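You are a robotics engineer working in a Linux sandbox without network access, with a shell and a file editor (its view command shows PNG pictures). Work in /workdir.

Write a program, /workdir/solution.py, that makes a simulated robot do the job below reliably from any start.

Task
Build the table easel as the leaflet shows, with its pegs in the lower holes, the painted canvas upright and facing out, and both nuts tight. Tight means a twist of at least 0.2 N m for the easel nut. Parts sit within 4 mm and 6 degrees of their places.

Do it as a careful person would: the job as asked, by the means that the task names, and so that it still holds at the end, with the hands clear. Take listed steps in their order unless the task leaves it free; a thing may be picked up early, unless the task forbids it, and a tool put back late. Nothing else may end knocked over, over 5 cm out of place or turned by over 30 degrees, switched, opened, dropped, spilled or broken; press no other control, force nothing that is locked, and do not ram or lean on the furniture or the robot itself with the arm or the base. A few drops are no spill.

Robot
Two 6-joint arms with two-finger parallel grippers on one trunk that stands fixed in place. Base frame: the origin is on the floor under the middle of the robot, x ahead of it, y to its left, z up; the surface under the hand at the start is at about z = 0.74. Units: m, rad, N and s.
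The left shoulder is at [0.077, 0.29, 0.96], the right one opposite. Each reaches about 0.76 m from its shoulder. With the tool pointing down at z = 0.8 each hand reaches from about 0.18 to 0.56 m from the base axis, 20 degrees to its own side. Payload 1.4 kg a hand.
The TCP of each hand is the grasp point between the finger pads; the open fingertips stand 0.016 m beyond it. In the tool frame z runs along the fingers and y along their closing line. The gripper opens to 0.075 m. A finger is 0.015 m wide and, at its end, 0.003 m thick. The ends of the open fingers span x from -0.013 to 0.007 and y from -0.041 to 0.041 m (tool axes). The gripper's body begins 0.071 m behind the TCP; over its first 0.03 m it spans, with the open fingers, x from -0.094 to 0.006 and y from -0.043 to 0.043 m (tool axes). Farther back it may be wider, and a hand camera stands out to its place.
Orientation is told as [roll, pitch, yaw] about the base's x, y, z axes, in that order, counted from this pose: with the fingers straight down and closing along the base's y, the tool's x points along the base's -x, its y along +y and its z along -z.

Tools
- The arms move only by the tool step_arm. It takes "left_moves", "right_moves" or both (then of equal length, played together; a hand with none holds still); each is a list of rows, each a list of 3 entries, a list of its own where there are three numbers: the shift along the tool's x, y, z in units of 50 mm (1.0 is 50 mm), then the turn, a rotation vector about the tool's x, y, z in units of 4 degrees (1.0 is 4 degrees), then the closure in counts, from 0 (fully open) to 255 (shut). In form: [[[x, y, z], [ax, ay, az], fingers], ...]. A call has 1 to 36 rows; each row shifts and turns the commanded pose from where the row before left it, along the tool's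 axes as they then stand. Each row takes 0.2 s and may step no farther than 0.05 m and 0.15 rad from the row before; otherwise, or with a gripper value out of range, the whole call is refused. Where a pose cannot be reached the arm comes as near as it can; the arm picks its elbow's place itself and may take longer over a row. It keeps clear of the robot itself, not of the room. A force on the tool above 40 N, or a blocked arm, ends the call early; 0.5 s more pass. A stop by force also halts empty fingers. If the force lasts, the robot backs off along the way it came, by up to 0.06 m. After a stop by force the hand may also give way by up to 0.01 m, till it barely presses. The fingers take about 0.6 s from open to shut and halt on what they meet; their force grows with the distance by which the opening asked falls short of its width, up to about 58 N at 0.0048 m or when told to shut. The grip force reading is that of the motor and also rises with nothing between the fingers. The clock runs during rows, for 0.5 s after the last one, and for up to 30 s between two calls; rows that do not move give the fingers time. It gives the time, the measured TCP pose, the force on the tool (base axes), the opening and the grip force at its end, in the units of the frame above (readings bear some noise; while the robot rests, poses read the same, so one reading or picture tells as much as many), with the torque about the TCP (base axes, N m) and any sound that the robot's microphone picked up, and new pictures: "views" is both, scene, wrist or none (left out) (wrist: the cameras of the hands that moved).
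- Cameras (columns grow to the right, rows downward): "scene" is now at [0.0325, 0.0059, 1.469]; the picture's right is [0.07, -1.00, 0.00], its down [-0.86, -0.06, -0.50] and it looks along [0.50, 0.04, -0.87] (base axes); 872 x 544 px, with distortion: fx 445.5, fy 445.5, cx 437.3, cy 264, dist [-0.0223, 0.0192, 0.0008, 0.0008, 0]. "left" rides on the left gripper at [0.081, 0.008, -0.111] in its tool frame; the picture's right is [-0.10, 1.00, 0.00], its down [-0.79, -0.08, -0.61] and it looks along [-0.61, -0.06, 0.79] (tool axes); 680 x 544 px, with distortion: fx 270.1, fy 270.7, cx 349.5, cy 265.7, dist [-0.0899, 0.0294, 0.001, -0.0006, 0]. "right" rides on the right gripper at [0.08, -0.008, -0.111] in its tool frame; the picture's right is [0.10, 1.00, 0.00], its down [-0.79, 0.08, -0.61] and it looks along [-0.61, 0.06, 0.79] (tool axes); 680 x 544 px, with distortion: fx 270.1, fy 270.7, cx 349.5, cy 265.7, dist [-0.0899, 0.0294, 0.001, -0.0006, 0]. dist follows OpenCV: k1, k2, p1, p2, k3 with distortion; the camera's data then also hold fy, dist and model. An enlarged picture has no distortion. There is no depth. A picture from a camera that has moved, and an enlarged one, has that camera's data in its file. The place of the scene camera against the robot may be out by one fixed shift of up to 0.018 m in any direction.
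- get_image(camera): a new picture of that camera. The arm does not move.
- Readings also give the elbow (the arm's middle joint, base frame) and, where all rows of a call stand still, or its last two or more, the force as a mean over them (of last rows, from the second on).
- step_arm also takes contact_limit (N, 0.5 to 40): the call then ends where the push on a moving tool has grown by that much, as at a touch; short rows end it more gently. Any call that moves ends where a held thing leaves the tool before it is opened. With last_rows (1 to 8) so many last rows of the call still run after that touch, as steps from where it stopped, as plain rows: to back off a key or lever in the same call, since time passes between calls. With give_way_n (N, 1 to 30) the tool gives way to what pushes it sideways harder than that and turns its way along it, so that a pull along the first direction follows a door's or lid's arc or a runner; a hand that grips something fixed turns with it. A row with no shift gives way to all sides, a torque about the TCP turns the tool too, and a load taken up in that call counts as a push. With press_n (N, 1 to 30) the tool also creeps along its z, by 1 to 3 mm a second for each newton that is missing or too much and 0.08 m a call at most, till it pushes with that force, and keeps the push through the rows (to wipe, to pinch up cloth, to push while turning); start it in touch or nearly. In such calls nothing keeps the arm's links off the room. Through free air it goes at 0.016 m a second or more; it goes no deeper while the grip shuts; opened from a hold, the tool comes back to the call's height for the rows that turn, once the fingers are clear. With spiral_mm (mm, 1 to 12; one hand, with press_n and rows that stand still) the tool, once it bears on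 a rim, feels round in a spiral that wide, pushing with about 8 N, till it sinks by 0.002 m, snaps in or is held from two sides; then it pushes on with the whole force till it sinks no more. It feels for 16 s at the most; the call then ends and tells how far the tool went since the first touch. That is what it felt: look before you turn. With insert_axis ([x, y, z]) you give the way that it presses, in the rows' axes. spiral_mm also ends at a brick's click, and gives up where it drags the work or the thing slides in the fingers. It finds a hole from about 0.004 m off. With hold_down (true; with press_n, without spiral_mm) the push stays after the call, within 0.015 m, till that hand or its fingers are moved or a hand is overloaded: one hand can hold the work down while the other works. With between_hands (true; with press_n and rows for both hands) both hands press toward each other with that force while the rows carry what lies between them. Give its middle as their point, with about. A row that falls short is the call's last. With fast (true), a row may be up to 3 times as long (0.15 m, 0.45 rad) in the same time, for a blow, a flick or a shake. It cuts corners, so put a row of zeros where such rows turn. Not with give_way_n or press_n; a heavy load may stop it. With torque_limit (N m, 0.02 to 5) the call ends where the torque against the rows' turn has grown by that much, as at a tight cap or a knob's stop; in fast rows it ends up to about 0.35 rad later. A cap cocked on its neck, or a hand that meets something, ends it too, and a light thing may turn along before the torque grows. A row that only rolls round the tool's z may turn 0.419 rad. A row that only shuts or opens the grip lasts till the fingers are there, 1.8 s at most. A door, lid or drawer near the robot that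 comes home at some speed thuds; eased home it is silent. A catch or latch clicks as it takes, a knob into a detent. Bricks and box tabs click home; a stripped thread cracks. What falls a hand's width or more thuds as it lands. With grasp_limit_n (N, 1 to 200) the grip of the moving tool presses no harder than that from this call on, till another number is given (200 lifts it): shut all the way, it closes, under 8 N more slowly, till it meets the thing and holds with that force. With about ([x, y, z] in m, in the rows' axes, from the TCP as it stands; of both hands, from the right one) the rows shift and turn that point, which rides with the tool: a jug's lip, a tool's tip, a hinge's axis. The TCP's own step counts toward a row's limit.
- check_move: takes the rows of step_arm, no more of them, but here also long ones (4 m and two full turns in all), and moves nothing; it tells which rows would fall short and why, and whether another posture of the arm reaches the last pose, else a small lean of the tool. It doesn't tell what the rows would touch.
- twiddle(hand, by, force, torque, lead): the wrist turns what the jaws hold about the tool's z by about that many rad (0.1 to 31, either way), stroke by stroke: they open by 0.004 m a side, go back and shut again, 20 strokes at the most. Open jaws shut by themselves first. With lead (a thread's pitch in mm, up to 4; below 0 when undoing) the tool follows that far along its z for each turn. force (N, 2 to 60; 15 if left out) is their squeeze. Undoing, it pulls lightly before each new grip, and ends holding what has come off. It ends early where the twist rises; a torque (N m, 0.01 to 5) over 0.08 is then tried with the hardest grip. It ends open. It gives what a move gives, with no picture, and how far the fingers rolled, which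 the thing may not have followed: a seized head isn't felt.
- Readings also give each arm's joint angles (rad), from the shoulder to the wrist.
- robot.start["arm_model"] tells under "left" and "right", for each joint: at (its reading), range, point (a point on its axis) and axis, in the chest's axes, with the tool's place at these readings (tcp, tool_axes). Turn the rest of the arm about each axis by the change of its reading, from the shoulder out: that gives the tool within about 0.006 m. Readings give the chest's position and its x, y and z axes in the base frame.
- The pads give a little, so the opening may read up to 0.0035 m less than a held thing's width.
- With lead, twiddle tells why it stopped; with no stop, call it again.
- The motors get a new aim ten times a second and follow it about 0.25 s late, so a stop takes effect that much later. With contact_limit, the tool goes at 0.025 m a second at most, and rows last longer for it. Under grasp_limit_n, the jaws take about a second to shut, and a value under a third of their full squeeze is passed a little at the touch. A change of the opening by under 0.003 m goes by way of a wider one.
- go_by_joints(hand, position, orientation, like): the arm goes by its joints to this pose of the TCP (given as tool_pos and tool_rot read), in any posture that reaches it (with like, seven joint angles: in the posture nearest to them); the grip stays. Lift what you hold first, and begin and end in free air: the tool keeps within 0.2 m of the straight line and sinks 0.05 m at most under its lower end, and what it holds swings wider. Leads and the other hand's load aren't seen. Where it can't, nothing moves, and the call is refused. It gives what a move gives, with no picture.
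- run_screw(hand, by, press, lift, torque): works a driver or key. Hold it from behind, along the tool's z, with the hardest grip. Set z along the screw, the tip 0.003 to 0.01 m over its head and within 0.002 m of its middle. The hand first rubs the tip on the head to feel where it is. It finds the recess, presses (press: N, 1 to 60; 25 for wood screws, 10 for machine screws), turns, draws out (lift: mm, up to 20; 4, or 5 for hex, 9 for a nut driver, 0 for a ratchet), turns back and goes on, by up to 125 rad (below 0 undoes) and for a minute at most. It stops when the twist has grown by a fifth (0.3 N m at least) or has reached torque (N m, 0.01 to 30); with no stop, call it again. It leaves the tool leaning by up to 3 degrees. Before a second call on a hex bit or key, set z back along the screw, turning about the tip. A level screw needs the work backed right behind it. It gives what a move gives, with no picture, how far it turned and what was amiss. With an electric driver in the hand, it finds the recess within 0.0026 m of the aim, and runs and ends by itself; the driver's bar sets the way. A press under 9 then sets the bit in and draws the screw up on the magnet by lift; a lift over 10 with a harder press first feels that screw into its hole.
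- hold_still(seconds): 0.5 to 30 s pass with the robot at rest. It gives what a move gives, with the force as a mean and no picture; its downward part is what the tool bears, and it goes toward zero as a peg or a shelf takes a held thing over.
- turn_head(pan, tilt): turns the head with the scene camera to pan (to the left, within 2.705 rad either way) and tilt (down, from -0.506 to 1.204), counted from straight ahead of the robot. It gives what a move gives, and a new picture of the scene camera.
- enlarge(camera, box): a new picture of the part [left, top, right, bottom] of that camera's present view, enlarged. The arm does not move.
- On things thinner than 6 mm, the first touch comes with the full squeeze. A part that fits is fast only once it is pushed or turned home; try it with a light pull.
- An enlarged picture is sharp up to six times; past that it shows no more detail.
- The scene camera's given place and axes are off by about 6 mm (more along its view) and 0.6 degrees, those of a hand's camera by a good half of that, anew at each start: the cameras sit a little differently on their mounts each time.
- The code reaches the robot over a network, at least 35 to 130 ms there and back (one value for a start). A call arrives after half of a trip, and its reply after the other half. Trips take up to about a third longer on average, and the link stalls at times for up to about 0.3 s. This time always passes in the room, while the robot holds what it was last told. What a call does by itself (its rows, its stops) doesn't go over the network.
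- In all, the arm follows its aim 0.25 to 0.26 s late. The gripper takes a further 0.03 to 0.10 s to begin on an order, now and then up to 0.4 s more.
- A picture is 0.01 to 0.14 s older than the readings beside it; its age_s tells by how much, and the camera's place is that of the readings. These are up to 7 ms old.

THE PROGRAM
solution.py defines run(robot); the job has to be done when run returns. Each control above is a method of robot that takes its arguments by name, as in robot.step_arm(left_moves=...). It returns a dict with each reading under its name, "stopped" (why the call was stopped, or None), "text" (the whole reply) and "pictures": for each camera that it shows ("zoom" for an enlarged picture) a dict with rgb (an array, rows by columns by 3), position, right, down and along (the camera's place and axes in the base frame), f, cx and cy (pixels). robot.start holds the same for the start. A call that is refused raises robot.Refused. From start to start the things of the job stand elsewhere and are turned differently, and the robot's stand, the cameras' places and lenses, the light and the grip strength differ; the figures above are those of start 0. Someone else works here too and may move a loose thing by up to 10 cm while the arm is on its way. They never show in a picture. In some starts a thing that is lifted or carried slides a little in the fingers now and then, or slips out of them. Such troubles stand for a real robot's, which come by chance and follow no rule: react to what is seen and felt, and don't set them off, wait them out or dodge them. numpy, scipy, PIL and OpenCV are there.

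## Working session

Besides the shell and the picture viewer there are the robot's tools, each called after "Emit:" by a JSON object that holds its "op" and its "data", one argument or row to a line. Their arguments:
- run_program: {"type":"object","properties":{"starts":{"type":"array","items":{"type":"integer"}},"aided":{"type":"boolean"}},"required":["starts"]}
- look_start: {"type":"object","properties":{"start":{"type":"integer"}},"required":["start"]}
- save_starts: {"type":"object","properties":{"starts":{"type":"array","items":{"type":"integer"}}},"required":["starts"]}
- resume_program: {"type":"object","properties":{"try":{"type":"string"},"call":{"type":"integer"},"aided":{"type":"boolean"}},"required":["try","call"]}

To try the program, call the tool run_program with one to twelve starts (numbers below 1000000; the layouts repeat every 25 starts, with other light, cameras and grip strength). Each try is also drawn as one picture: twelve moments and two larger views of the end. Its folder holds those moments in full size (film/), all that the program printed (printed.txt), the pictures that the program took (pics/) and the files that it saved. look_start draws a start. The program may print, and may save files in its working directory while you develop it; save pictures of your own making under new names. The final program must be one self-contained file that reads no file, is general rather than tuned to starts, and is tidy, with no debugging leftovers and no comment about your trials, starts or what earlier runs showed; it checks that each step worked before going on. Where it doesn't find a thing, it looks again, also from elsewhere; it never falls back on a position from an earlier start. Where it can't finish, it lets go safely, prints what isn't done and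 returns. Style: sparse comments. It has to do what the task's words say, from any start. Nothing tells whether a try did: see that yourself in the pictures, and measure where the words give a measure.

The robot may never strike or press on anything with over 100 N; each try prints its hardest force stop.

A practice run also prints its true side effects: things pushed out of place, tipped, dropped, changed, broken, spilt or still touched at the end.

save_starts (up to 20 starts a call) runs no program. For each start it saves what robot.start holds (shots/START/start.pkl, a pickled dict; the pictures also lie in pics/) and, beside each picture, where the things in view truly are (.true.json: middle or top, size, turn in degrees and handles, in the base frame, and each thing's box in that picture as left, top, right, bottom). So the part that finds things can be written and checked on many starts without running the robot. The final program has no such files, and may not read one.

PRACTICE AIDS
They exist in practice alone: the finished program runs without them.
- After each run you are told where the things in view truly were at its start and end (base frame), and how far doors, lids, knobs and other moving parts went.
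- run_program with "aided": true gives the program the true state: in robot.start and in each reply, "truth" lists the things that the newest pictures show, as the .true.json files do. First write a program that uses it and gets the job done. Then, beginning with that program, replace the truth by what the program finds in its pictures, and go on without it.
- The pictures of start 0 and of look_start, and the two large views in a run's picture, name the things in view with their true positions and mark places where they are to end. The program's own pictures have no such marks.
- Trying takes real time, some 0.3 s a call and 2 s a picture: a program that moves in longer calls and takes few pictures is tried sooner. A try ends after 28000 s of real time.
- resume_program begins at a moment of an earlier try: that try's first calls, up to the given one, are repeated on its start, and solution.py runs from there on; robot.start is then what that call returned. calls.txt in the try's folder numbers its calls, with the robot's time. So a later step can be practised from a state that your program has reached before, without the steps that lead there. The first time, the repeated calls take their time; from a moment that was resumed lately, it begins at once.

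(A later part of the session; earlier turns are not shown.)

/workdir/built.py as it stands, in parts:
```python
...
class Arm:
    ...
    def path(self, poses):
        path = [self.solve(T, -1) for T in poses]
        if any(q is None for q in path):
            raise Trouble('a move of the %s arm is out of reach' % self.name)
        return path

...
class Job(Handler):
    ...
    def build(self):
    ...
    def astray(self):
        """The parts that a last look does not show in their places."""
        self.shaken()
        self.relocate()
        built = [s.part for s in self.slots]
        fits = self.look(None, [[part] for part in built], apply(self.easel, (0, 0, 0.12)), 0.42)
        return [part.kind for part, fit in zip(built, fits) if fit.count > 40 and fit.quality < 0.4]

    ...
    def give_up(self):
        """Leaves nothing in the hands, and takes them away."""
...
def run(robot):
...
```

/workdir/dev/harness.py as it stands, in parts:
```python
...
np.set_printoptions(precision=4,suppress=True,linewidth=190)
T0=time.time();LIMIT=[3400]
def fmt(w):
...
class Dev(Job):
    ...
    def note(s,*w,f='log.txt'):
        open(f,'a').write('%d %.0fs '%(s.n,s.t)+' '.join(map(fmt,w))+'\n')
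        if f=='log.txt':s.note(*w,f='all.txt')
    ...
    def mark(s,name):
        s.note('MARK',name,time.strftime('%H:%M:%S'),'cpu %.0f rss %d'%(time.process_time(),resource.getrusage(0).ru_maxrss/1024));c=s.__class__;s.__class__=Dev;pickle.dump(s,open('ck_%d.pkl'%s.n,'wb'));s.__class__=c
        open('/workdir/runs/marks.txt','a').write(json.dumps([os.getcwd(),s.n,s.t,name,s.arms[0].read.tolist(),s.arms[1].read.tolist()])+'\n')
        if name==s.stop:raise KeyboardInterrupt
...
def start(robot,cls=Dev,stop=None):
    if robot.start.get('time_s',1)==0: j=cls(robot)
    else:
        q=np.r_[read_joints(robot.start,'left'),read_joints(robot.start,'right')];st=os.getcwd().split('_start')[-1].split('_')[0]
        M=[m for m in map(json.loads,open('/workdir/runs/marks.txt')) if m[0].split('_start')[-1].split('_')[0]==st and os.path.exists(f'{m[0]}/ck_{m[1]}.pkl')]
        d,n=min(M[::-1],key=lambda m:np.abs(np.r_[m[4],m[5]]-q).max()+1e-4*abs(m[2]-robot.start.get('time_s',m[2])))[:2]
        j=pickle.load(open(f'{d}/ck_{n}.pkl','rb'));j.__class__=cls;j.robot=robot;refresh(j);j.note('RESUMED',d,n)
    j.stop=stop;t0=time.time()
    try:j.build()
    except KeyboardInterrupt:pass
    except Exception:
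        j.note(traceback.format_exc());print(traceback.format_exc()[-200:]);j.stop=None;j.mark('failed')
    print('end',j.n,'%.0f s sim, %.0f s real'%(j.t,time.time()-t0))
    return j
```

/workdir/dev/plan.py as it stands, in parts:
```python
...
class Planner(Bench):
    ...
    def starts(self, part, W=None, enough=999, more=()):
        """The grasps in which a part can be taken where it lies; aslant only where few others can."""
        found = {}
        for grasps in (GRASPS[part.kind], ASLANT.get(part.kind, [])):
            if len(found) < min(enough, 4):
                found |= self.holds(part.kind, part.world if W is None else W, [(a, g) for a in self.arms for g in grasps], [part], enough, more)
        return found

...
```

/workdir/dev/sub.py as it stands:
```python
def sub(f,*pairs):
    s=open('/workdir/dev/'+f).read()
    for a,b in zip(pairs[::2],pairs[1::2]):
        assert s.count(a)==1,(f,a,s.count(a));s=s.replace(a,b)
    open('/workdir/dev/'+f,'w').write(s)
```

```bash
cd /workdir/runs/036_start5; grep "MARK" log.txt | sed 's/ rss.*//;s/MARK //' | tr '\n' ';'; echo; ls pics | grep -c png; awk '{print $3}' calls.txt | sort | uniq -c | head; head -5 calls.txt; grep -n "stroke\|height" log.txt | head -50 | cut -c1-110
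```

```text
9 4s surveyed 00:05:26 cpu 8;33 70s prepared 00:06:46 cpu 10;56 109s aside 00:07:51 cpu 13;80 150s aside 00:08:57 cpu 17;92 167s holds rail 00:09:24 cpu 18;102 181s done rail 00:09:51 cpu 19;115 207s holds foot 00:10:27 cpu 21;124 231s over foot 00:11:10 cpu 23;145 248s done foot 00:11:48 cpu 24;160 279s holds foot 00:12:27 cpu 26;168 296s over foot 00:12:57 cpu 28;188 312s done foot 00:13:30 cpu 29;201 337s holds upright 00:14:04 cpu 30;210 360s over upright 00:14:45 cpu 33;228 375s done upright 00:15:15 cpu 34;242 404s holds upright 00:15:49 cpu 35;247 415s over upright 00:16:11 cpu 37;277 441s done upright 00:17:00 cpu 39;300 486s aside 00:18:04 cpu 44;310 502s holds peg 00:18:27 cpu 45;324 531s over peg 00:19:16 cpu 47;347 554s done peg 00:20:09 cpu 49;371 593s aside 00:21:07 cpu 52;381 609s holds peg 00:21:30 cpu 53;393 634s over peg 00:22:13 cpu 55;416 654s done peg 00:22:57 cpu 56;443 693s aside 00:23:48 cpu 58;465 735s aside 00:24:43 cpu 61;479 768s holds ledge 00:25:21 cpu 62;487 791s over ledge 00:26:07 cpu 65;514 819s done ledge 00:26:57 cpu 66;537 862s holds canvas 00:27:44 cpu 69;545 880s over canvas 00:28:17 cpu 72;559 893s done canvas 00:28:41 cpu 73;574 926s holds head 00:29:19 cpu 75;582 948s over head 00:29:54 cpu 77;610 972s done head 00:30:40 cpu 79;624 1003s holds nut 00:31:27 cpu 81;633 1028s over nut 00:32:28 cpu 83;664 1054s started 00:34:05 cpu 84;797 1280s seated 00:42:36 cpu 88;838 1330s done nut 00:44:45 cpu 89;851 1355s holds nut 00:45:22 cpu 91;859 1378s over nut 00:46:11 cpu 94;878 1395s started 00:47:07 cpu 95;1046 1664s seated 00:56:39 cpu 100;1101 1728s done nut 00:59:52 cpu 101;1107 1748s finished 01:00:18 cpu 101;
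247
   1107 s
1 1.4 s go_by_joints
2 3.1 s go_by_joints
3 4.3 s turn_head
4 4.4 s enlarge
5 4.5 s enlarge
231:663 1052s height [61.3022  2.7498 20.4639] [1.0282 0.8387 7.3398] 3 0
234:669 1062s height [59.9638  1.3516 19.8175] [-0.0773  0.278   6.7722] 2 0
235:674 1070s stroke -2.457 0.025
236:679 1077s height [60.0466  1.3027 19.2488] [-0.0277  0.2262  6.2295] 2 0
237:685 1087s stroke -2.456 0.025
238:690 1094s height [60.023   1.3726 18.4939] [-0.0454  0.2474  5.4975] 2 0
239:695 1103s stroke -2.462 0.0246
240:700 1110s height [60.0377  1.3391 18.0935] [-0.0386  0.2318  5.1058] 2 0
241:703 1118s stroke -2.457 0.025
242:708 1125s height [60.084   1.3137 17.7737] [-0.0132  0.2172  4.8017] 2 0
243:712 1133s stroke -2.464 0.0252
244:717 1141s height [60.1221  1.1033 17.0167] [-0.0025  0.1355  4.0351] 2 0
245:720 1149s stroke -2.46 0.0247
246:725 1156s height [60.2042  0.7134 16.5579] [ 0.0367 -0.0371  3.5564] 2 0
247:728 1164s stroke -2.463 0.0247
248:733 1171s height [60.2037  0.5109 15.8619] [ 0.0271 -0.1141  2.8609] 2 0
249:737 1179s stroke -2.461 0.0252
250:742 1186s height [60.2276  0.4235 15.4489] [ 0.0392 -0.1445  2.4443] 2 0
251:745 1194s stroke -2.464 0.025
252:750 1201s height [60.2911  0.5296 15.3999] [ 0.0788 -0.1027  2.4138] 2 0
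253:755 1210s stroke -2.462 0.0246
254:760 1218s height [60.3211  0.4068 14.7767] [ 0.0886 -0.1461  1.7865] 2 0
255:763 1225s stroke -2.461 0.0251
256:768 1232s height [60.2845  0.2398 14.2409] [ 0.0615 -0.2107  1.2449] 2 0
257:771 1239s stroke -2.459 0.025
258:776 1246s height [60.2453  0.0111 13.7524] [ 0.0324 -0.3049  0.7438] 2 0
259:780 1255s stroke -2.463 0.0246
260:785 1262s height [60.1437 -0.1299 13.1522] [-0.0351 -0.3539  0.1367] 2 0
261:789 1269s stroke -2.464 0.0251
262:794 1276s height [60.061  -0.0689 12.7713] [-0.0887 -0.3087 -0.2383] 2 0
264:797 1280s stroke -0.3025 0.0251
269:814 1302s height [59.9811 -0.3595 13.3779] [-0.0516 -0.4492  0.3807] 2 0
296:877 1394s height [-59.79    -0.1219  19.3731] [-0.0148 -0.001   6.3401] 3 0
299:883 1402s height [-59.6489  -0.3874  19.5788] [ 0.0109 -0.2002  6.4889] 2 0
300:886 1409s stroke -1.937 0.0246
301:891 1416s height [-60.1649  -0.4687  19.3278] [-0.2803 -0.2713  6.2221] 2 0
302:894 1423s stroke -1.938 0.0244
303:899 1429s height [-60.2511  -0.5721  18.9772] [-0.3389 -0.3283  5.86  ] 2 0
304:903 1437s stroke -1.941 0.025
305:908 1444s height [-60.0844  -0.6241  18.7545] [-0.2571 -0.3551  5.6336] 2 0
306:911 1452s stroke -1.935 0.025
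307:916 1458s height [-59.8675  -0.6808  18.3788] [-0.1496 -0.3838  5.2899] 2 0
308:920 1466s stroke -1.936 0.0242
309:925 1472s height [-60.1129  -0.7739  18.2042] [-0.2902 -0.4539  5.1171] 2 0
310:930 1482s stroke -1.934 0.0247
311:935 1488s height [-59.9371  -0.7946  17.6064] [-0.202  -0.4578  4.5182] 2 0
312:940 1497s stroke -1.94 0.025
313:945 1503s height [-59.7778  -0.8171  17.3648] [-0.1234 -0.466   4.2964] 2 0
314:950 1512s stroke -1.935 0.0242
315:955 1518s height [-59.5726  -1.016   17.1207] [-0.0433 -0.5996  4.0192] 2 0
```

```bash
cd /workdir/dev; export OMP_NUM_THREADS=1 OPENBLAS_NUM_THREADS=1
python - <<'EOF'
from sub import sub
sub('harness.py',"LIMIT=[3400]","LIMIT=[3900]","    try:j.build()\n","    try:j.build();j.note('ASTRAY',j.astray())\n",
"j.stop=None;j.mark('failed')\n","j.stop=None;j.mark('failed')\n        try:j.give_up();j.note('GAVE UP')\n        except KeyboardInterrupt:pass\n")
EOF
python build.py; python -c "import sys;sys.path.insert(0,'/workdir');import built"; cp -r /workdir/dev /workdir/dev_bak6; cat /workdir/solution.py; df -h /workdir | tail -1; du -sh /workdir/runs
```

```text
twice [] unused []
unused def __len__
unused in __init__ {'rows'}
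unused in feel {'before'}
unused in shift_aside {'cost'}
unused def lay_rail
unused in lay_foot {'slot'}
unused def lay_peg
unused in lay_canvas {'slot'}
unused def lay_nut
attr rgb
attr prior
attr force
2793 lines 150 wide
import sys;sys.path.insert(0,'/workdir/dev')
from harness import *
def run(robot): start(robot)
/dev/vda        252G   17G   65G  21% /
15G	/workdir/runs
```

Emit:
{"op": "run_program", "data": {
  "starts": [12,13,14,15,16,17,18,19,20,21,22,23]
}}

```text
start 12: the program ran to its end; ended at 1424 s after 594 calls; force stops 0; side effects: none; picture: runs/037_start12/film.png
truly, at the start (base frame, m): easel cross rail middle [0.389, 0.097, 0.749], turned -71.0 degrees; easel foot middle [0.627, 0.061, 0.766], turned -146.0 degrees; easel upright middle [0.347, 0.4, 0.76], turned 7.0 degrees; ledge peg middle [0.388, -0.203, 0.752], turned -87.0 degrees; easel foot middle [0.451, -0.14, 0.772], turned -87.0 degrees; easel upright middle [0.397, 0.406, 0.76], turned 7.0 degrees; ledge peg middle [0.391, -0.258, 0.752], turned -87.0 degrees; easel ledge middle [0.484, 0.374, 0.764], turned -83.0 degrees; painted canvas middle [0.618, -0.163, 0.81], turned -87.0 degrees; easel head rail middle [0.634, 0.286, 0.752], turned 138.0 degrees; easel nut middle [0.502, 0.13, 0.747], turned -11.0 degrees; easel nut middle [0.443, -0.232, 0.753], turned -51.0 degrees; canvas board middle [0.5, -0.168, 0.758], turned -87.0 degrees; upright board middle [0.471, 0.415, 0.747], turned -83.0 degrees; green rag middle [0.423, -0.593, 0.758], its own corners [[0.356, -0.655, 0.743], [0.392, -0.583, 0.741], [0.452, -0.465, 0.741], [0.413, -0.64, 0.744]], 27% lying open
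truly, at the end (base frame, m): easel cross rail middle [0.428, 0.133, 0.749], turned 25.0 degrees; easel foot middle [0.506, 0.044, 0.789], turned -53.0 degrees; easel upright middle [0.347, 0.4, 0.76], turned 7.0 degrees; ledge peg middle [0.388, -0.203, 0.752], turned -87.0 degrees; easel foot middle [0.47, 0.02, 0.756], turned 145.0 degrees; easel upright middle [0.397, 0.406, 0.76], turned 7.0 degrees; ledge peg middle [0.391, -0.258, 0.752], turned -87.0 degrees; easel ledge middle [0.484, 0.374, 0.764], turned -83.0 degrees; painted canvas middle [0.618, -0.163, 0.81], turned -87.0 degrees; easel head rail middle [0.634, 0.286, 0.752], turned 138.0 degrees; easel nut middle [0.387, 0.232, 0.747], turned 125.0 degrees; easel nut middle [0.443, -0.232, 0.753], turned -51.0 degrees; green rag middle [0.423, -0.593, 0.758], its own corners [[0.356, -0.655, 0.743], [0.392, -0.583, 0.741], [0.452, -0.465, 0.741], [0.413, -0.64, 0.744]], 27% lying open; upright board middle [0.471, 0.415, 0.747], turned -83.0 degrees
fetch(slot), slot)
                ~~~~~~~~~~^^^^^^
  File "/workdir/dev/job.py", line 87, in fetch
    raise Trouble('the %s is not to be found' % slot.kind)
arm.Trouble: the foot is not to be found

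end 594 1424 s sim, 1837 s real

start 13: the program ran to its end; ended at 2049 s after 1403 calls; force stops 0; side effects: none; picture: runs/037_start13/film.png
truly, at the start (base frame, m): easel cross rail middle [0.599, 0.186, 0.749], turned -16.0 degrees; easel foot middle [0.429, 0.0, 0.77], turned 9.0 degrees; easel upright middle [0.337, 0.418, 0.76], turned 3.0 degrees; ledge peg middle [0.374, -0.182, 0.752], turned -91.0 degrees; easel foot middle [0.338, 0.177, 0.766], turned -170.0 degrees; easel upright middle [0.387, 0.42, 0.76], turned 3.0 degrees; ledge peg middle [0.373, -0.237, 0.752], turned -91.0 degrees; easel ledge middle [0.646, 0.498, 0.75], turned 86.0 degrees; painted canvas middle [0.605, -0.156, 0.81], turned -91.0 degrees; easel head rail middle [0.498, 0.503, 0.757], turned -163.0 degrees; easel nut middle [0.345, 0.026, 0.747], turned -36.0 degrees; easel nut middle [0.523, -0.242, 0.753], turned 172.0 degrees; upright board middle [0.462, 0.424, 0.747], turned -87.0 degrees; canvas board middle [0.487, -0.154, 0.758], turned -91.0 degrees
truly, at the end (base frame, m): easel cross rail middle [0.424, 0.151, 0.749], turned 29.0 degrees; easel foot middle [0.494, 0.147, 0.766], turned 28.0 degrees; easel upright middle [0.39, 0.089, 0.877], turned 30.0 degrees; easel foot middle [0.39, 0.089, 0.766], turned 30.0 degrees; easel ledge middle [0.449, 0.104, 0.841], turned 29.0 degrees; painted canvas middle [0.444, 0.112, 0.909], turned 29.0 degrees; easel head rail middle [0.435, 0.129, 0.976], turned 29.0 degrees; easel nut middle [0.482, 0.168, 0.992], turned -31.0 degrees; easel nut middle [0.385, 0.27, 0.747], turned -133.0 degrees; green rag middle [0.423, -0.593, 0.758], its own corners [[0.356, -0.654, 0.743], [0.392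, -0.582, 0.741], [0.453, -0.465, 0.741], [0.414, -0.64, 0.744]], 27% lying open; upright board middle [0.462, 0.424, 0.747], turned -87.0 degrees
ne 425, in run_down
    height = self.regrip(arm, nut, 0, 28)
  File "/workdir/dev/job.py", line 421, in regrip
    raise Trouble('the fingers missed the nut')
arm.Trouble: the fingers missed the nut

end 1403 2049 s sim, 3358 s real

start 14: the program ran to its end; ended at 1194 s after 645 calls; force stops 0; side effects: none; picture: runs/037_start14/film.png
truly, at the start (base frame, m): easel cross rail middle [0.341, 0.101, 0.749], turned 103.0 degrees; easel foot middle [0.487, 0.183, 0.766], turned -88.0 degrees; easel upright middle [0.37, 0.367, 0.76], turned -1.0 degrees; ledge peg middle [0.35, -0.22, 0.752], turned -93.0 degrees; easel foot middle [0.551, 0.03, 0.766], turned 42.0 degrees; easel upright middle [0.42, 0.366, 0.76], turned -1.0 degrees; ledge peg middle [0.348, -0.275, 0.752], turned -93.0 degrees; easel ledge middle [0.561, 0.277, 0.756], turned -164.0 degrees; painted canvas middle [0.582, -0.202, 0.81], turned -93.0 degrees; easel head rail middle [0.674, 0.432, 0.752], turned -25.0 degrees; easel nut middle [0.66, -0.047, 0.747], turned 20.0 degrees; easel nut middle [0.661, -0.179, 0.747], turned 121.0 degrees; canvas board middle [0.465, -0.196, 0.758], turned -93.0 degrees; upright board middle [0.495, 0.365, 0.747], turned -91.0 degrees
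truly, at the end (base frame, m): easel cross rail middle [0.431, 0.105, 0.749], turned -154.0 degrees; easel foot middle [0.393, 0.045, 0.766], turned 26.0 degrees; easel upright middle [0.502, 0.097, 0.877], turned 26.0 degrees; easel foot middle [0.502, 0.097, 0.766], turned 26.0 degrees; easel upright middle [0.394, 0.045, 0.877], turned 26.0 degrees; easel ledge middle [0.454, 0.056, 0.841], turned 26.0 degrees; painted canvas middle [0.451, 0.064, 0.909], turned 26.0 degrees; easel head rail middle [0.674, 0.432, 0.752], turned -25.0 degrees; easel nut middle [0.66, -0.047, 0.747], turned 20.0 degrees; easel nut middle [0.661, -0.179, 0.747], turned 121.0 degrees; green rag middle [0.423, -0.643, 0.758], its own corners [[0.356, -0.704, 0.743], [0.392, -0.632, 0.741], [0.453, -0.515, 0.741], [0.414, -0.69, 0.744]], 27% lying open
^^^^^^^^
  File "/workdir/dev/job.py", line 232, in inspect
    raise Trouble('the %s and its place are not both to be seen' % slot.kind)
arm.Trouble: the canvas and its place are not both to be seen

end 645 1194 s sim, 2027 s real

start 15: the program ran to its end; ended at 2213 s after 1433 calls; force stops 0; side effects: easel nut1 is still touched; picture: runs/037_start15/film.png
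truly, at the start (base frame, m): easel cross rail middle [0.491, 0.084, 0.749], turned 153.0 degrees; easel foot middle [0.444, -0.11, 0.772], turned -91.0 degrees; easel upright middle [0.341, 0.376, 0.76], turned -2.0 degrees; ledge peg middle [0.376, -0.234, 0.752], turned -91.0 degrees; easel foot middle [0.462, -0.397, 0.769], turned -158.0 degrees; easel upright middle [0.391, 0.374, 0.76], turned -2.0 degrees; ledge peg middle [0.375, -0.289, 0.752], turned -91.0 degrees; easel ledge middle [0.539, 0.367, 0.765], turned 115.0 degrees; painted canvas middle [0.608, -0.209, 0.81], turned -91.0 degrees; easel head rail middle [0.549, 0.227, 0.75], turned 3.0 degrees; easel nut middle [0.301, -0.339, 0.747], turned 44.0 degrees; easel nut middle [0.36, 0.059, 0.747], turned 22.0 degrees; canvas board middle [0.49, -0.207, 0.758], turned -91.0 degrees; upright board middle [0.466, 0.371, 0.747], turned -92.0 degrees
truly, at the end (base frame, m): easel cross rail middle [0.435, 0.101, 0.749], turned -158.0 degrees; easel foot middle [0.393, 0.043, 0.766], turned 21.0 degrees; easel upright middle [0.394, 0.045, 0.877], turned 21.0 degrees; ledge peg middle [0.512, 0.07, 0.825], turned 27.0 degrees; easel foot middle [0.504, 0.089, 0.766], turned 21.0 degrees; easel upright middle [0.505, 0.09, 0.877], turned 21.0 degrees; ledge peg middle [0.401, 0.025, 0.825], turned 59.0 degrees; easel ledge middle [0.455, 0.052, 0.841], turned 22.0 degrees; painted canvas middle [0.451, 0.061, 0.909], turned 22.0 degrees; easel head rail middle [0.446, 0.08, 0.977], turned 22.0 degrees; easel nut middle [0.387, 0.069, 0.994], turned 170.0 degrees; easel nut middle [0.497, 0.112, 0.992], turned -35.0 degrees; canvas board middle [0.475, -0.183, 0.758], turned -71.0 degrees; upright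 board middle [0.466, 0.371, 0.747], turned -92.0 degrees
end 1433 2213 s sim, 3906 s real

start 16: the program ran to its end; ended at 1473 s after 758 calls; force stops 0; side effects: none; picture: runs/037_start16/film.png
truly, at the start (base frame, m): easel cross rail middle [0.468, -0.06, 0.749], turned -61.0 degrees; easel foot middle [0.413, -0.195, 0.766], turned 92.0 degrees; easel upright middle [0.355, 0.221, 0.76], turned -1.0 degrees; ledge peg middle [0.373, -0.393, 0.752], turned -93.0 degrees; easel foot middle [0.487, -0.426, 0.772], turned 132.0 degrees; easel upright middle [0.405, 0.22, 0.76], turned -1.0 degrees; ledge peg middle [0.37, -0.448, 0.752], turned -93.0 degrees; easel ledge middle [0.605, 0.011, 0.754], turned -87.0 degrees; painted canvas middle [0.605, -0.378, 0.81], turned -93.0 degrees; easel head rail middle [0.581, 0.296, 0.753], turned 170.0 degrees; easel nut middle [0.626, -0.129, 0.747], turned 95.0 degrees; easel nut middle [0.707, -0.185, 0.747], turned -104.0 degrees; canvas board middle [0.487, -0.371, 0.758], turned -93.0 degrees; upright board middle [0.48, 0.219, 0.747], turned -91.0 degrees
truly, at the end (base frame, m): easel cross rail middle [0.431, -0.005, 0.749], turned -169.0 degrees; easel foot middle [0.497, -0.031, 0.766], turned 11.0 degrees; easel upright middle [0.497, -0.03, 0.877], turned 11.0 degrees; ledge peg middle [0.506, -0.074, 0.776], turned -121.0 degrees; easel foot middle [0.378, -0.053, 0.766], turned 10.0 degrees; easel upright middle [0.378, -0.053, 0.877], turned 10.0 degrees; ledge peg middle [0.507, -0.117, 0.764], turned -1.0 degrees; easel ledge middle [0.605, 0.011, 0.754], turned -87.0 degrees; painted canvas middle [0.603, -0.377, 0.81], turned -97.0 degrees; easel head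 rail middle [0.581, 0.296, 0.753], turned 170.0 degrees; easel nut middle [0.626, -0.129, 0.747], turned 95.0 degrees; easel nut middle [0.707, -0.185, 0.747], turned -104.0 degrees; green rag middle [0.423, -0.793, 0.758], its own corners [[0.356, -0.855, 0.743], [0.392, -0.783, 0.741], [0.452, -0.665, 0.741], [0.413, -0.84, 0.744]], 27% lying open
.fetch(slot), slot)
                ~~~~~~~~~~^^^^^^
  File "/workdir/dev/job.py", line 87, in fetch
    raise Trouble('the %s is not to be found' % slot.kind)
arm.Trouble: the peg is not to be found

end 758 1473 s sim, 2166 s real

start 17: the program ran to its end; ended at 1031 s after 618 calls; force stops 0; side effects: none; picture: runs/037_start17/film.png
truly, at the start (base frame, m): easel cross rail middle [0.499, 0.189, 0.749], turned 46.0 degrees; easel foot middle [0.665, 0.132, 0.766], turned -7.0 degrees; easel upright middle [0.455, 0.425, 0.76], turned 0.0 degrees; ledge peg middle [0.489, -0.175, 0.752], turned -88.0 degrees; easel foot middle [0.524, -0.017, 0.772], turned -144.0 degrees; easel upright middle [0.505, 0.425, 0.76], turned 0.0 degrees; ledge peg middle [0.491, -0.23, 0.752], turned -88.0 degrees; easel ledge middle [0.583, 0.387, 0.764], turned -74.0 degrees; painted canvas middle [0.719, -0.138, 0.81], turned -88.0 degrees; easel head rail middle [0.736, 0.415, 0.756], turned -25.0 degrees; easel nut middle [0.402, -0.155, 0.747], turned -67.0 degrees; easel nut middle [0.523, -0.3, 0.747], turned -79.0 degrees; canvas board middle [0.601, -0.142, 0.758], turned -88.0 degrees; upright board middle [0.58, 0.425, 0.747], turned -90.0 degrees
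truly, at the end (base frame, m): easel cross rail middle [0.506, 0.149, 0.749], turned 29.0 degrees; easel foot middle [0.472, 0.088, 0.766], turned 30.0 degrees; easel upright middle [0.472, 0.088, 0.877], turned 30.0 degrees; easel foot middle [0.577, 0.145, 0.766], turned 29.0 degrees; easel upright middle [0.577, 0.145, 0.877], turned 29.0 degrees; easel ledge middle [0.532, 0.102, 0.841], turned 29.0 degrees; painted canvas middle [0.744, -0.135, 0.81], turned -84.0 degrees; easel head rail middle [0.736, 0.415, 0.756], turned -25.0 degrees; easel nut middle [0.402, -0.155, 0.747], turned -67.0 degrees; easel nut middle [0.523, -0.3, 0.747], turned -79.0 degrees; green rag middle [0.523, -0.593, 0.758], its own corners [[0.456, -0.654, 0.743], [0.492, -0.582, 0.741], [0.553, -0.465, 0.741], [0.514, -0.64, 0.744]], 27% lying open
~~~~~^^^^^^^^^^^^^^^^^^
  File "/workdir/dev/handle.py", line 210, in seize
    raise Trouble('the %s lies otherwise than it seemed' % part.kind)
arm.Trouble: the canvas lies otherwise than it seemed

end 618 1031 s sim, 1565 s real

start 18: the program ran to its end; ended at 1820 s after 1199 calls; force stops 0; side effects: none; picture: runs/037_start18/film.png
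truly, at the start (base frame, m): easel cross rail middle [0.543, -0.062, 0.749], turned 176.0 degrees; easel foot middle [0.306, -0.206, 0.771], turned -145.0 degrees; easel upright middle [0.279, 0.197, 0.76], turned 3.0 degrees; ledge peg middle [0.317, -0.375, 0.752], turned -90.0 degrees; easel foot middle [0.583, -0.169, 0.769], turned 123.0 degrees; easel upright middle [0.329, 0.2, 0.76], turned 3.0 degrees; ledge peg middle [0.317, -0.43, 0.752], turned -90.0 degrees; easel ledge middle [0.413, 0.232, 0.764], turned 68.0 degrees; painted canvas middle [0.548, -0.345, 0.81], turned -90.0 degrees; easel head rail middle [0.537, 0.063, 0.75], turned 27.0 degrees; easel nut middle [0.39, -0.525, 0.747], turned 8.0 degrees; easel nut middle [0.434, -0.349, 0.753], turned 27.0 degrees; canvas board middle [0.43, -0.345, 0.758], turned -90.0 degrees; upright board middle [0.404, 0.203, 0.747], turned -87.0 degrees
truly, at the end (base frame, m): easel cross rail middle [0.409, -0.023, 0.749], turned -174.0 degrees; easel foot middle [0.472, -0.054, 0.766], turned 4.0 degrees; easel upright middle [0.471, -0.055, 0.877], turned 5.0 degrees; ledge peg middle [0.355, -0.088, 0.825], turned 2.0 degrees; easel foot middle [0.353, -0.067, 0.766], turned 6.0 degrees; easel upright middle [0.353, -0.067, 0.877], turned 5.0 degrees; ledge peg middle [0.474, -0.075, 0.825], turned 8.0 degrees; easel ledge middle [0.414, -0.077, 0.841], turned 6.0 degrees; painted canvas middle [0.409, -0.069, 0.909], turned 6.0 degrees; easel head rail middle [0.411, -0.049, 0.976], turned 6.0 degrees; easel nut middle [0.351, -0.045, 0.992], turned -68.0 degrees; easel nut middle [0.469, -0.033, 0.992], turned 64.0 degrees; green rag middle [0.373, -0.793, 0.758], its own corners [[0.306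, -0.855, 0.743], [0.342, -0.783, 0.741], [0.402, -0.665, 0.741], [0.363, -0.84, 0.744]], 27% lying open; canvas board middle [0.43, -0.343, 0.758], turned -91.0 degrees
end 1199 1819 s sim, 3196 s real

start 19: the program ran to its end; ended at 1218 s after 753 calls; force stops 0; side effects: none; picture: runs/037_start19/film.png
truly, at the start (base frame, m): easel cross rail middle [0.566, 0.09, 0.749], turned 5.0 degrees; easel foot middle [0.431, -0.101, 0.769], turned -13.0 degrees; easel upright middle [0.311, 0.269, 0.76], turned 2.0 degrees; ledge peg middle [0.317, -0.325, 0.752], turned -90.0 degrees; easel foot middle [0.308, -0.077, 0.766], turned -25.0 degrees; easel upright middle [0.361, 0.27, 0.76], turned 2.0 degrees; ledge peg middle [0.317, -0.38, 0.752], turned -90.0 degrees; easel ledge middle [0.439, 0.272, 0.764], turned -88.0 degrees; painted canvas middle [0.548, -0.295, 0.81], turned -90.0 degrees; easel head rail middle [0.632, 0.273, 0.754], turned 149.0 degrees; easel nut middle [0.608, -0.085, 0.747], turned -177.0 degrees; easel nut middle [0.368, -0.236, 0.753], turned 138.0 degrees; canvas board middle [0.43, -0.295, 0.758], turned -90.0 degrees; upright board middle [0.436, 0.272, 0.747], turned -88.0 degrees
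truly, at the end (base frame, m): easel cross rail middle [0.431, 0.032, 0.749], turned 15.0 degrees; easel foot middle [0.498, 0.011, 0.766], turned 14.0 degrees; easel upright middle [0.498, 0.011, 0.877], turned 14.0 degrees; easel foot middle [0.382, -0.02, 0.766], turned 15.0 degrees; easel upright middle [0.382, -0.02, 0.877], turned 15.0 degrees; easel ledge middle [0.444, -0.021, 0.841], turned 15.0 degrees; painted canvas middle [0.553, -0.287, 0.81], turned -91.0 degrees; easel head rail middle [0.632, 0.273, 0.754], turned 149.0 degrees; easel nut middle [0.608, -0.085, 0.747], turned -177.0 degrees; easel nut middle [0.369, -0.231, 0.753], turned 137.0 degrees; green rag middle [0.373, -0.743, 0.758], its own corners [[0.306, -0.805, 0.743], [0.342, -0.733, 0.741], [0.402, -0.615, 0.741], [0.363, -0.79, 0.744]], 27% lying open
~~~~~~~~~~~~^^^^^^^^^^^^^^^^^^^^^^^^^^^^^^^^^^^^^^^^^^
  File "/workdir/dev/handle.py", line 185, in close_look
    raise Trouble('a part is not where it was')
arm.Trouble: a part is not where it was

end 753 1218 s sim, 2102 s real

start 20: the program ran to its end; ended at 2361 s after 1734 calls; force stops 0; side effects: none; picture: runs/037_start20/film.png
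truly, at the start (base frame, m): easel cross rail middle [0.593, 0.006, 0.749], turned 120.0 degrees; easel foot middle [0.363, -0.128, 0.766], turned -100.0 degrees; easel upright middle [0.305, 0.275, 0.76], turned 0.0 degrees; ledge peg middle [0.317, -0.325, 0.752], turned -90.0 degrees; easel foot middle [0.444, -0.257, 0.772], turned 121.0 degrees; easel upright middle [0.355, 0.275, 0.76], turned 0.0 degrees; ledge peg middle [0.317, -0.38, 0.752], turned -90.0 degrees; easel ledge middle [0.339, 0.025, 0.75], turned 83.0 degrees; painted canvas middle [0.548, -0.295, 0.81], turned -90.0 degrees; easel head rail middle [0.53, 0.313, 0.758], turned -136.0 degrees; easel nut middle [0.364, -0.493, 0.747], turned -17.0 degrees; upright board middle [0.43, 0.275, 0.747], turned -90.0 degrees; green rag middle [0.373, -0.743, 0.758], its own corners [[0.306, -0.805, 0.743], [0.342, -0.733, 0.741], [0.402, -0.615, 0.741], [0.363, -0.79, 0.744]], 27% lying open; canvas board middle [0.43, -0.295, 0.758], turned -90.0 degrees
truly, at the end (base frame, m): easel cross rail middle [0.422, 0.036, 0.749], turned -170.0 degrees; easel foot middle [0.487, 0.01, 0.766], turned 10.0 degrees; easel upright middle [0.371, -0.013, 0.877], turned 10.0 degrees; easel foot middle [0.37, -0.012, 0.766], turned 12.0 degrees; easel ledge middle [0.432, -0.018, 0.841], turned 10.0 degrees; painted canvas middle [0.429, -0.01, 0.909], turned 10.0 degrees; easel head rail middle [0.427, 0.009, 0.977], turned 10.0 degrees; easel nut middle [0.484, 0.03, 0.992], turned -75.0 degrees; easel nut middle [0.367, 0.008, 0.993], turned 92.0 degrees; green rag middle [0.373, -0.743, 0.758], its own corners [[0.306, -0.805, 0.743], [0.342, -0.733, 0.741], [0.402, -0.615, 0.741], [0.363, -0.79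, 0.744]], 27% lying open
end 1734 2361 s sim, 3901 s real

start 21: the program ran to its end; ended at 2401 s after 1558 calls; force stops 0; side effects: none; picture: runs/037_start21/film.png
truly, at the start (base frame, m): easel cross rail middle [0.627, -0.021, 0.749], turned -27.0 degrees; easel foot middle [0.431, -0.173, 0.772], turned 160.0 degrees; easel upright middle [0.35, 0.275, 0.76], turned -7.0 degrees; ledge peg middle [0.373, -0.322, 0.752], turned -89.0 degrees; easel foot middle [0.369, -0.006, 0.766], turned 82.0 degrees; easel upright middle [0.399, 0.269, 0.76], turned -7.0 degrees; ledge peg middle [0.373, -0.377, 0.752], turned -89.0 degrees; easel ledge middle [0.478, 0.185, 0.763], turned 74.0 degrees; painted canvas middle [0.603, -0.29, 0.81], turned -89.0 degrees; easel head rail middle [0.551, 0.352, 0.753], turned -15.0 degrees; easel nut middle [0.407, -0.419, 0.75], turned 67.0 degrees; easel nut middle [0.385, -0.473, 0.747], turned -56.0 degrees; canvas board middle [0.485, -0.292, 0.758], turned -89.0 degrees; upright board middle [0.474, 0.26, 0.747], turned -97.0 degrees
truly, at the end (base frame, m): easel cross rail middle [0.425, 0.02, 0.749], turned 15.0 degrees; easel foot middle [0.492, -0.001, 0.766], turned 13.0 degrees; ledge peg middle [0.382, -0.052, 0.825], turned 19.0 degrees; easel foot middle [0.377, -0.032, 0.766], turned 16.0 degrees; easel upright middle [0.376, -0.032, 0.877], turned 16.0 degrees; easel ledge middle [0.438, -0.032, 0.841], turned 15.0 degrees; painted canvas middle [0.434, -0.024, 0.909], turned 15.0 degrees; easel head rail middle [0.431, -0.003, 0.976], turned 15.0 degrees; easel nut middle [0.406, -0.417, 0.747], turned 74.0 degrees; easel nut middle [0.485, 0.022, 0.992], turned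 91.0 degrees; canvas board middle [0.48, -0.28, 0.765], turned -80.0 degrees; table easel leaflet middle [0.843, -0.032, 0.873], turned -90.0 degrees
end 1558 2401 s sim, 3900 s real

start 22: the program ran to its end; ended at 2411 s after 1515 calls; force stops 0; side effects: none; picture: runs/037_start22/film.png
truly, at the start (base frame, m): easel cross rail middle [0.406, -0.077, 0.749], turned 68.0 degrees; easel foot middle [0.454, -0.496, 0.77], turned 17.0 degrees; easel upright middle [0.355, 0.225, 0.76], turned 0.0 degrees; ledge peg middle [0.37, -0.362, 0.752], turned -88.0 degrees; easel foot middle [0.57, -0.146, 0.766], turned -94.0 degrees; easel upright middle [0.405, 0.225, 0.76], turned 0.0 degrees; ledge peg middle [0.371, -0.417, 0.752], turned -88.0 degrees; easel ledge middle [0.536, 0.262, 0.765], turned 148.0 degrees; painted canvas middle [0.599, -0.324, 0.81], turned -88.0 degrees; easel head rail middle [0.62, -0.003, 0.747], turned 51.0 degrees; easel nut middle [0.392, -0.323, 0.753], turned 144.0 degrees; canvas board middle [0.482, -0.328, 0.758], turned -88.0 degrees; upright board middle [0.48, 0.225, 0.747], turned -90.0 degrees
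truly, at the end (base frame, m): easel cross rail middle [0.414, 0.0, 0.749], turned 11.0 degrees; easel foot middle [0.363, -0.049, 0.766], turned 11.0 degrees; easel upright middle [0.481, -0.025, 0.877], turned 11.0 degrees; ledge peg middle [0.486, -0.046, 0.825], turned 13.0 degrees; easel foot middle [0.481, -0.025, 0.766], turned 12.0 degrees; easel upright middle [0.363, -0.049, 0.877], turned 11.0 degrees; ledge peg middle [0.367, -0.07, 0.825], turned -172.0 degrees; easel ledge middle [0.426, -0.053, 0.841], turned 12.0 degrees; painted canvas middle [0.423, -0.045, 0.909], turned 11.0 degrees; easel head rail middle [0.421, -0.025, 0.976], turned 12.0 degrees; easel nut middle [0.477, -0.002, 0.992], turned -117.0 degrees; easel nut middle [0.669, -0.321, 0.747], turned 110.0 degrees; canvas board middle [0.481, -0.327, 0.758], turned -88.0 degrees; upright board middle [0.48, 0.225, 0.747], turned -90.0 degrees; table easel leaflet middle [0.868, -0.068, 0.873], turned -90.0 degrees
end 1515 2411 s sim, 3902 s real

start 23: the program ran to its end; ended at 1007 s after 570 calls; force stops 0; side effects: none; picture: runs/037_start23/film.png
truly, at the start (base frame, m): easel cross rail middle [0.539, 0.044, 0.749], turned 167.0 degrees; easel foot middle [0.475, -0.224, 0.772], turned -43.0 degrees; easel upright middle [0.332, 0.353, 0.76], turned -1.0 degrees; ledge peg middle [0.367, -0.224, 0.752], turned -90.0 degrees; easel foot middle [0.56, -0.414, 0.766], turned 103.0 degrees; easel upright middle [0.382, 0.352, 0.76], turned -1.0 degrees; ledge peg middle [0.367, -0.279, 0.752], turned -90.0 degrees; easel ledge middle [0.45, 0.272, 0.762], turned -95.0 degrees; painted canvas middle [0.598, -0.195, 0.81], turned -90.0 degrees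; easel head rail middle [0.614, 0.336, 0.756], turned -35.0 degrees; easel nut middle [0.365, 0.122, 0.747], turned -51.0 degrees; easel nut middle [0.514, -0.027, 0.747], turned -146.0 degrees; green rag middle [0.423, -0.643, 0.758], its own corners [[0.356, -0.704, 0.743], [0.392, -0.632, 0.741], [0.453, -0.515, 0.741], [0.414, -0.69, 0.744]], 27% lying open; upright board middle [0.457, 0.351, 0.747], turned -91.0 degrees; canvas board middle [0.48, -0.195, 0.758], turned -90.0 degrees
truly, at the end (base frame, m): easel cross rail middle [0.431, 0.114, 0.749], turned -155.0 degrees; easel foot middle [0.393, 0.054, 0.766], turned 25.0 degrees; easel upright middle [0.502, 0.106, 0.877], turned 25.0 degrees; easel foot middle [0.502, 0.106, 0.766], turned 25.0 degrees; easel upright middle [0.393, 0.054, 0.877], turned 25.0 degrees; easel ledge middle [0.454, 0.065, 0.841], turned 25.0 degrees; painted canvas middle [0.603, -0.194, 0.81], turned -91.0 degrees; easel head rail middle [0.614, 0.336, 0.756], turned -35.0 degrees; easel nut middle [0.361, 0.192, 0.747], turned -43.0 degrees; easel nut middle [0.514, -0.027, 0.747], turned -146.0 degrees; green rag middle [0.423, -0.643, 0.758], its own corners [[0.356, -0.704, 0.743], [0.392, -0.632, 0.741], [0.453, -0.515, 0.741], [0.414, -0.69, 0.744]], 27% lying open
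~~~~~~~~~~~~^^^^^^^^^^^^^^^^^^^^^^^^^^^^^^^^^^^^^^^^^^
  File "/workdir/dev/handle.py", line 185, in close_look
    raise Trouble('a part is not where it was')
arm.Trouble: a part is not where it was

end 570 1007 s sim, 1600 s real
```

```bash
cd /workdir/runs; cat > /workdir/dev/dg.sh <<'EOF'
#!/bin/bash
# usage: dg.sh run starts...
r=$1;shift
for s in "$@"; do echo "== $s"; grep "TROUBLE\|STOPPED\|MARK done\|MARK seated\| drag \| aside \|ASTRAY\|GAVE\|meeting\|REAL\|dropped\| lost " /workdir/runs/${r}_start$s/log.txt | sed 's/ [0-9:]* cpu.*//;s/MARK done /+/;s/MARK //;s/TROUBLE /!/;s/ aside \([a-z]*\) \(.\).*/ as-\1-\2/;s/ drag \([a-z]*\) \(.\).*/ DRAG-\1-\2/;s/STOPPED step_arm stopped in row [0-9]* (\([a-z]*\) hand): \(.\{25\}\).*/STOP \2/;s/meeting \(.\).*/meeting/;s/the //g' | awk '{k=$0;sub(/^[0-9]+ [0-9]+s /,"",k); if(k==p){c++}else{if(c)printf "*%d",c+1;c=0;if(k~/^[!+]/)printf "; %s:%s %s",$1,$2,k;else printf "; %s",k};p=k}END{if(c)printf "*%d",c+1;print ""}'; done
EOF
chmod +x /workdir/dev/dg.sh; /workdir/dev/dg.sh 037 12 13 14 15 16 17 18 19 20 21 22 23
```

```text
== 12
; as-nut-l; aside; 76:142s +rail; as-foot-r; aside; STOP held thing left t; 121:222s !foot slipped out of fingers; dropped foot [0.4336 0.0662 0.8305]; as-foot-l; aside; 175:303s !a part is not where it was; 271:556s !foot is not to be found*5;     try:j.build();j.note('ASTRAY',j.astray()); GAVE UP
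== 13
; as-foot-r; aside; as-foot-l; aside; 111:210s +rail; DRAG-ledge-l; aside; as-ledge-l; aside; 209:356s +foot*2; 276:471s +upright*2; 357:604s +peg*2; 509:828s +ledge; 530:873s !canvas is not to be seen in hand; 553:914s +canvas; as-head-l; STOP held thing left t; 568:954s !head slipped out of fingers; dropped head [0.5669 0.356  0.9301]; as-head-l; aside; 663:1096s +head; STOP held thing left t; STOPPED go_by_joints stopped (left hand): held thing left tool; commanded pose is now measured one; 849:1387s !fingers missed nut; STOP torque grew by am; seated; 939:1525s +nut; as-nut-r; aside; 1145:1808s !fingers missed nut*7;     try:j.build();j.note('ASTRAY',j.astray()); GAVE UP
== 14
; as-foot-l; aside; as-foot-r; aside; 115:237s +rail; 142:274s +foot*2; 213:397s +upright*2; as-peg-r; aside; 319:568s +peg; as-peg-r; aside; 390:682s +peg; as-ledge-l; aside; 470:817s +ledge; 478:848s !canvas lies otherwise than it seemed; fetch meeting; 534:973s !canvas and its place are not both to be seen*6;     try:j.build();j.note('ASTRAY',j.astray()); STOP force on tool cha; GAVE UP
== 15
; as-nut-l; aside; 81:144s +rail; as-foot-r; aside; 137:244s +foot*2; 214:372s +upright*2; 291:500s +peg; 420:682s !peg does not go in*3; 767:1156s +peg; as-ledge-l; aside; 842:1284s +ledge; 850:1312s !a part is not where it was; 880:1356s !canvas is not to be seen in hand; 909:1392s !canvas lies otherwise than it seemed; 950:1459s +canvas; 1007:1533s +head; 1066:1620s !nut and its place are not both to be seen; STOP torque grew by am; seated; 1303:1973s +nut; as-nut-r; aside; REAL TIME UP
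== 16
; 53:107s +rail; 79:143s +foot*2; 141:238s +upright*2; 323:481s !peg has not stayed in its place*2; 413:614s !a part is not where it was; 502:832s !peg is not to be found; 575:1020s !no grasp was found for peg*2; 755:1464s !peg is not to be found;     try:j.build();j.note('ASTRAY',j.astray()); GAVE UP
== 17
; DRAG-foot-l; aside; as-foot-r; aside; as-foot-l; aside; as-foot-l; aside; 162:288s +rail; 193:327s +foot*2; 248:410s +upright*2; 346:556s +peg; 353:576s !a part is not where it was; 408:655s +peg; as-ledge-l; aside; 485:787s +ledge; fetch meeting; STOP held thing left t; 498:819s !right arm was stopped: stopped in row 4 (right hand): held thing left tool; commanded pose is now measured one; dropped canvas [ 0.7142 -0.1745  0.8897]; fetch meeting; 520:854s !a part is not where it was; fetch meeting; 535:882s !a part is not where it was; fetch meeting; 550:911s !a part is not where it was; fetch meeting; STOP held thing left t; 577:953s !right arm was stopped: stopped in row 4 (right hand): held thing left tool; commanded pose is now measured one; dropped canvas [ 0.73   -0.1576  0.8871]; fetch meeting; 599:989s !a part is not where it was; fetch meeting; 614:1018s !canvas lies otherwise than it seemed;     try:j.build();j.note('ASTRAY',j.astray()); GAVE UP
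== 18
; as-head-l; aside; 85:165s +rail; 119:219s +foot; as-foot-r; aside; 185:314s +foot; 233:389s +upright*2; as-peg-r; aside; 339:561s +peg; as-peg-r; aside; 403:663s +peg; 432:718s !ledge and its place are not both to be seen; 475:777s +ledge; 512:845s +canvas; 567:924s +head; as-nut-r; aside; STOP torque grew by am; seated; 911:1395s +nut; as-nut-r; aside; STOP torque grew by am; seated; 1191:1799s +nut; ASTRAY []
== 19
; as-foot-r; aside; as-foot-r; aside; 97:174s +rail; 153:260s +foot*2; 219:362s +upright*2; as-peg-r; aside; 279:461s !a part is not where it was; 317:520s !peg and its place are not both to be seen*2; 398:638s !peg is not to be seen in hand; 445:716s +peg; as-peg-r; aside; 501:804s !peg and its place are not both to be seen; 546:865s +peg; as-ledge-l; aside; 626:987s +ledge; STOP held thing left t; 641:1026s !canvas slipped out of fingers; dropped canvas [ 0.5461 -0.271   0.9071]; 664:1061s !a part is not where it was*3; 719:1154s !fingers missed canvas; 734:1179s !a part is not where it was*2;     try:j.build();j.note('ASTRAY',j.astray()); GAVE UP
== 20
; as-foot-r; aside; as-ledge-r; aside; 127:261s +rail; 154:298s +foot; as-foot-r; aside; 208:385s +foot; 238:434s +upright*2; as-peg-r; aside; 340:596s +peg; as-peg-r; 347:620s !a part is not where it was; as-peg-r; aside; 424:731s +peg; 475:817s +ledge; 541:916s +canvas; as-head-l; aside; 615:1024s +head; as-nut-r; aside; STOP torque grew by am; seated; 882:1440s +nut; as-nut-r; aside; STOP torque grew by am; seated; 1729:2340s +nut; REAL TIME UP
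== 21
; as-foot-r; aside; as-foot-r; aside; as-ledge-l; aside; 130:226s +rail; 152:282s !left arm was stopped: out of reach; 180:316s +foot*2; 245:416s +upright*2; 333:552s +peg; 492:741s !peg does not go in; 614:883s +peg; 665:969s +ledge; lost right None; 673:997s !a part is not where it was; 726:1078s +canvas; 764:1140s !head and its place are not both to be seen; 892:1304s !head does not go in; 942:1372s !head and its place are not both to be seen*4; 1106:1624s +head; as-nut-r; aside; 1161:1729s !nut and its place are not both to be seen*2; STOP torque grew by am; seated; 1441:2164s +nut; as-nut-r; 1495:2288s !fingers did not get around nut; as-nut-r; 1514:2323s !fingers did not get around nut; as-nut-r; 1534:2358s !fingers did not get around nut; as-nut-r; 1541:2379s !a part is not where it was; REAL TIME UP
== 22
; as-foot-r; aside; 85:167s +rail; 116:212s +foot*2; 203:337s +upright*2; 315:506s !peg has not stayed in its place; 377:606s +peg; as-peg-r; aside; 458:729s +peg; as-ledge-l; aside; DRAG-ledge-l; aside; DRAG-ledge-l; aside; as-ledge-l; aside; DRAG-ledge-l; aside; as-ledge-l; aside; 605:996s !no grasp was found for ledge; as-ledge-l; aside; as-ledge-l; aside; as-ledge-l; aside; as-ledge-l; aside; as-ledge-l; aside; as-ledge-l; aside; 721:1170s !no grasp was found for ledge; DRAG-ledge-l; aside; DRAG-ledge-l; aside; as-ledge-l; aside; DRAG-ledge-l; aside; as-ledge-l; aside; as-ledge-l; aside; 863:1402s !no grasp was found for ledge; as-ledge-l; aside; as-ledge-l; aside; as-ledge-l; aside; as-ledge-l; aside; as-ledge-l; aside; as-ledge-l; aside; 982:1560s !no grasp was found for ledge; DRAG-ledge-l; aside; DRAG-ledge-l; aside; DRAG-ledge-l; aside; 1111:1763s +ledge; 1196:1879s +canvas; as-head-r; aside; 1268:1987s +head; as-nut-r; aside; STOP torque grew by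 am; seated; 1515:2411s +nut; DRAG-nut-r; REAL TIME UP
== 23
; as-ledge-l; aside; as-nut-l; aside; 101:182s +rail; as-foot-r; aside; 166:293s +foot*2; 245:420s +upright*2; 344:575s +peg*2; 438:736s +ledge; STOP held thing left t; 452:771s !right arm was stopped: stopped in row 5 (right hand): held thing left tool; commanded pose is now measured one; dropped canvas [ 0.5944 -0.1792  0.8916]; 475:812s !a part is not where it was*2; STOP held thing left t; 514:889s !left arm was stopped: stopped in row 5 (left hand): held thing left tool; commanded pose is now measured one; dropped canvas [ 0.6023 -0.1105  0.8976]; 536:927s !a part is not where it was*3;     try:j.build();j.note('ASTRAY',j.astray()); GAVE UP
```

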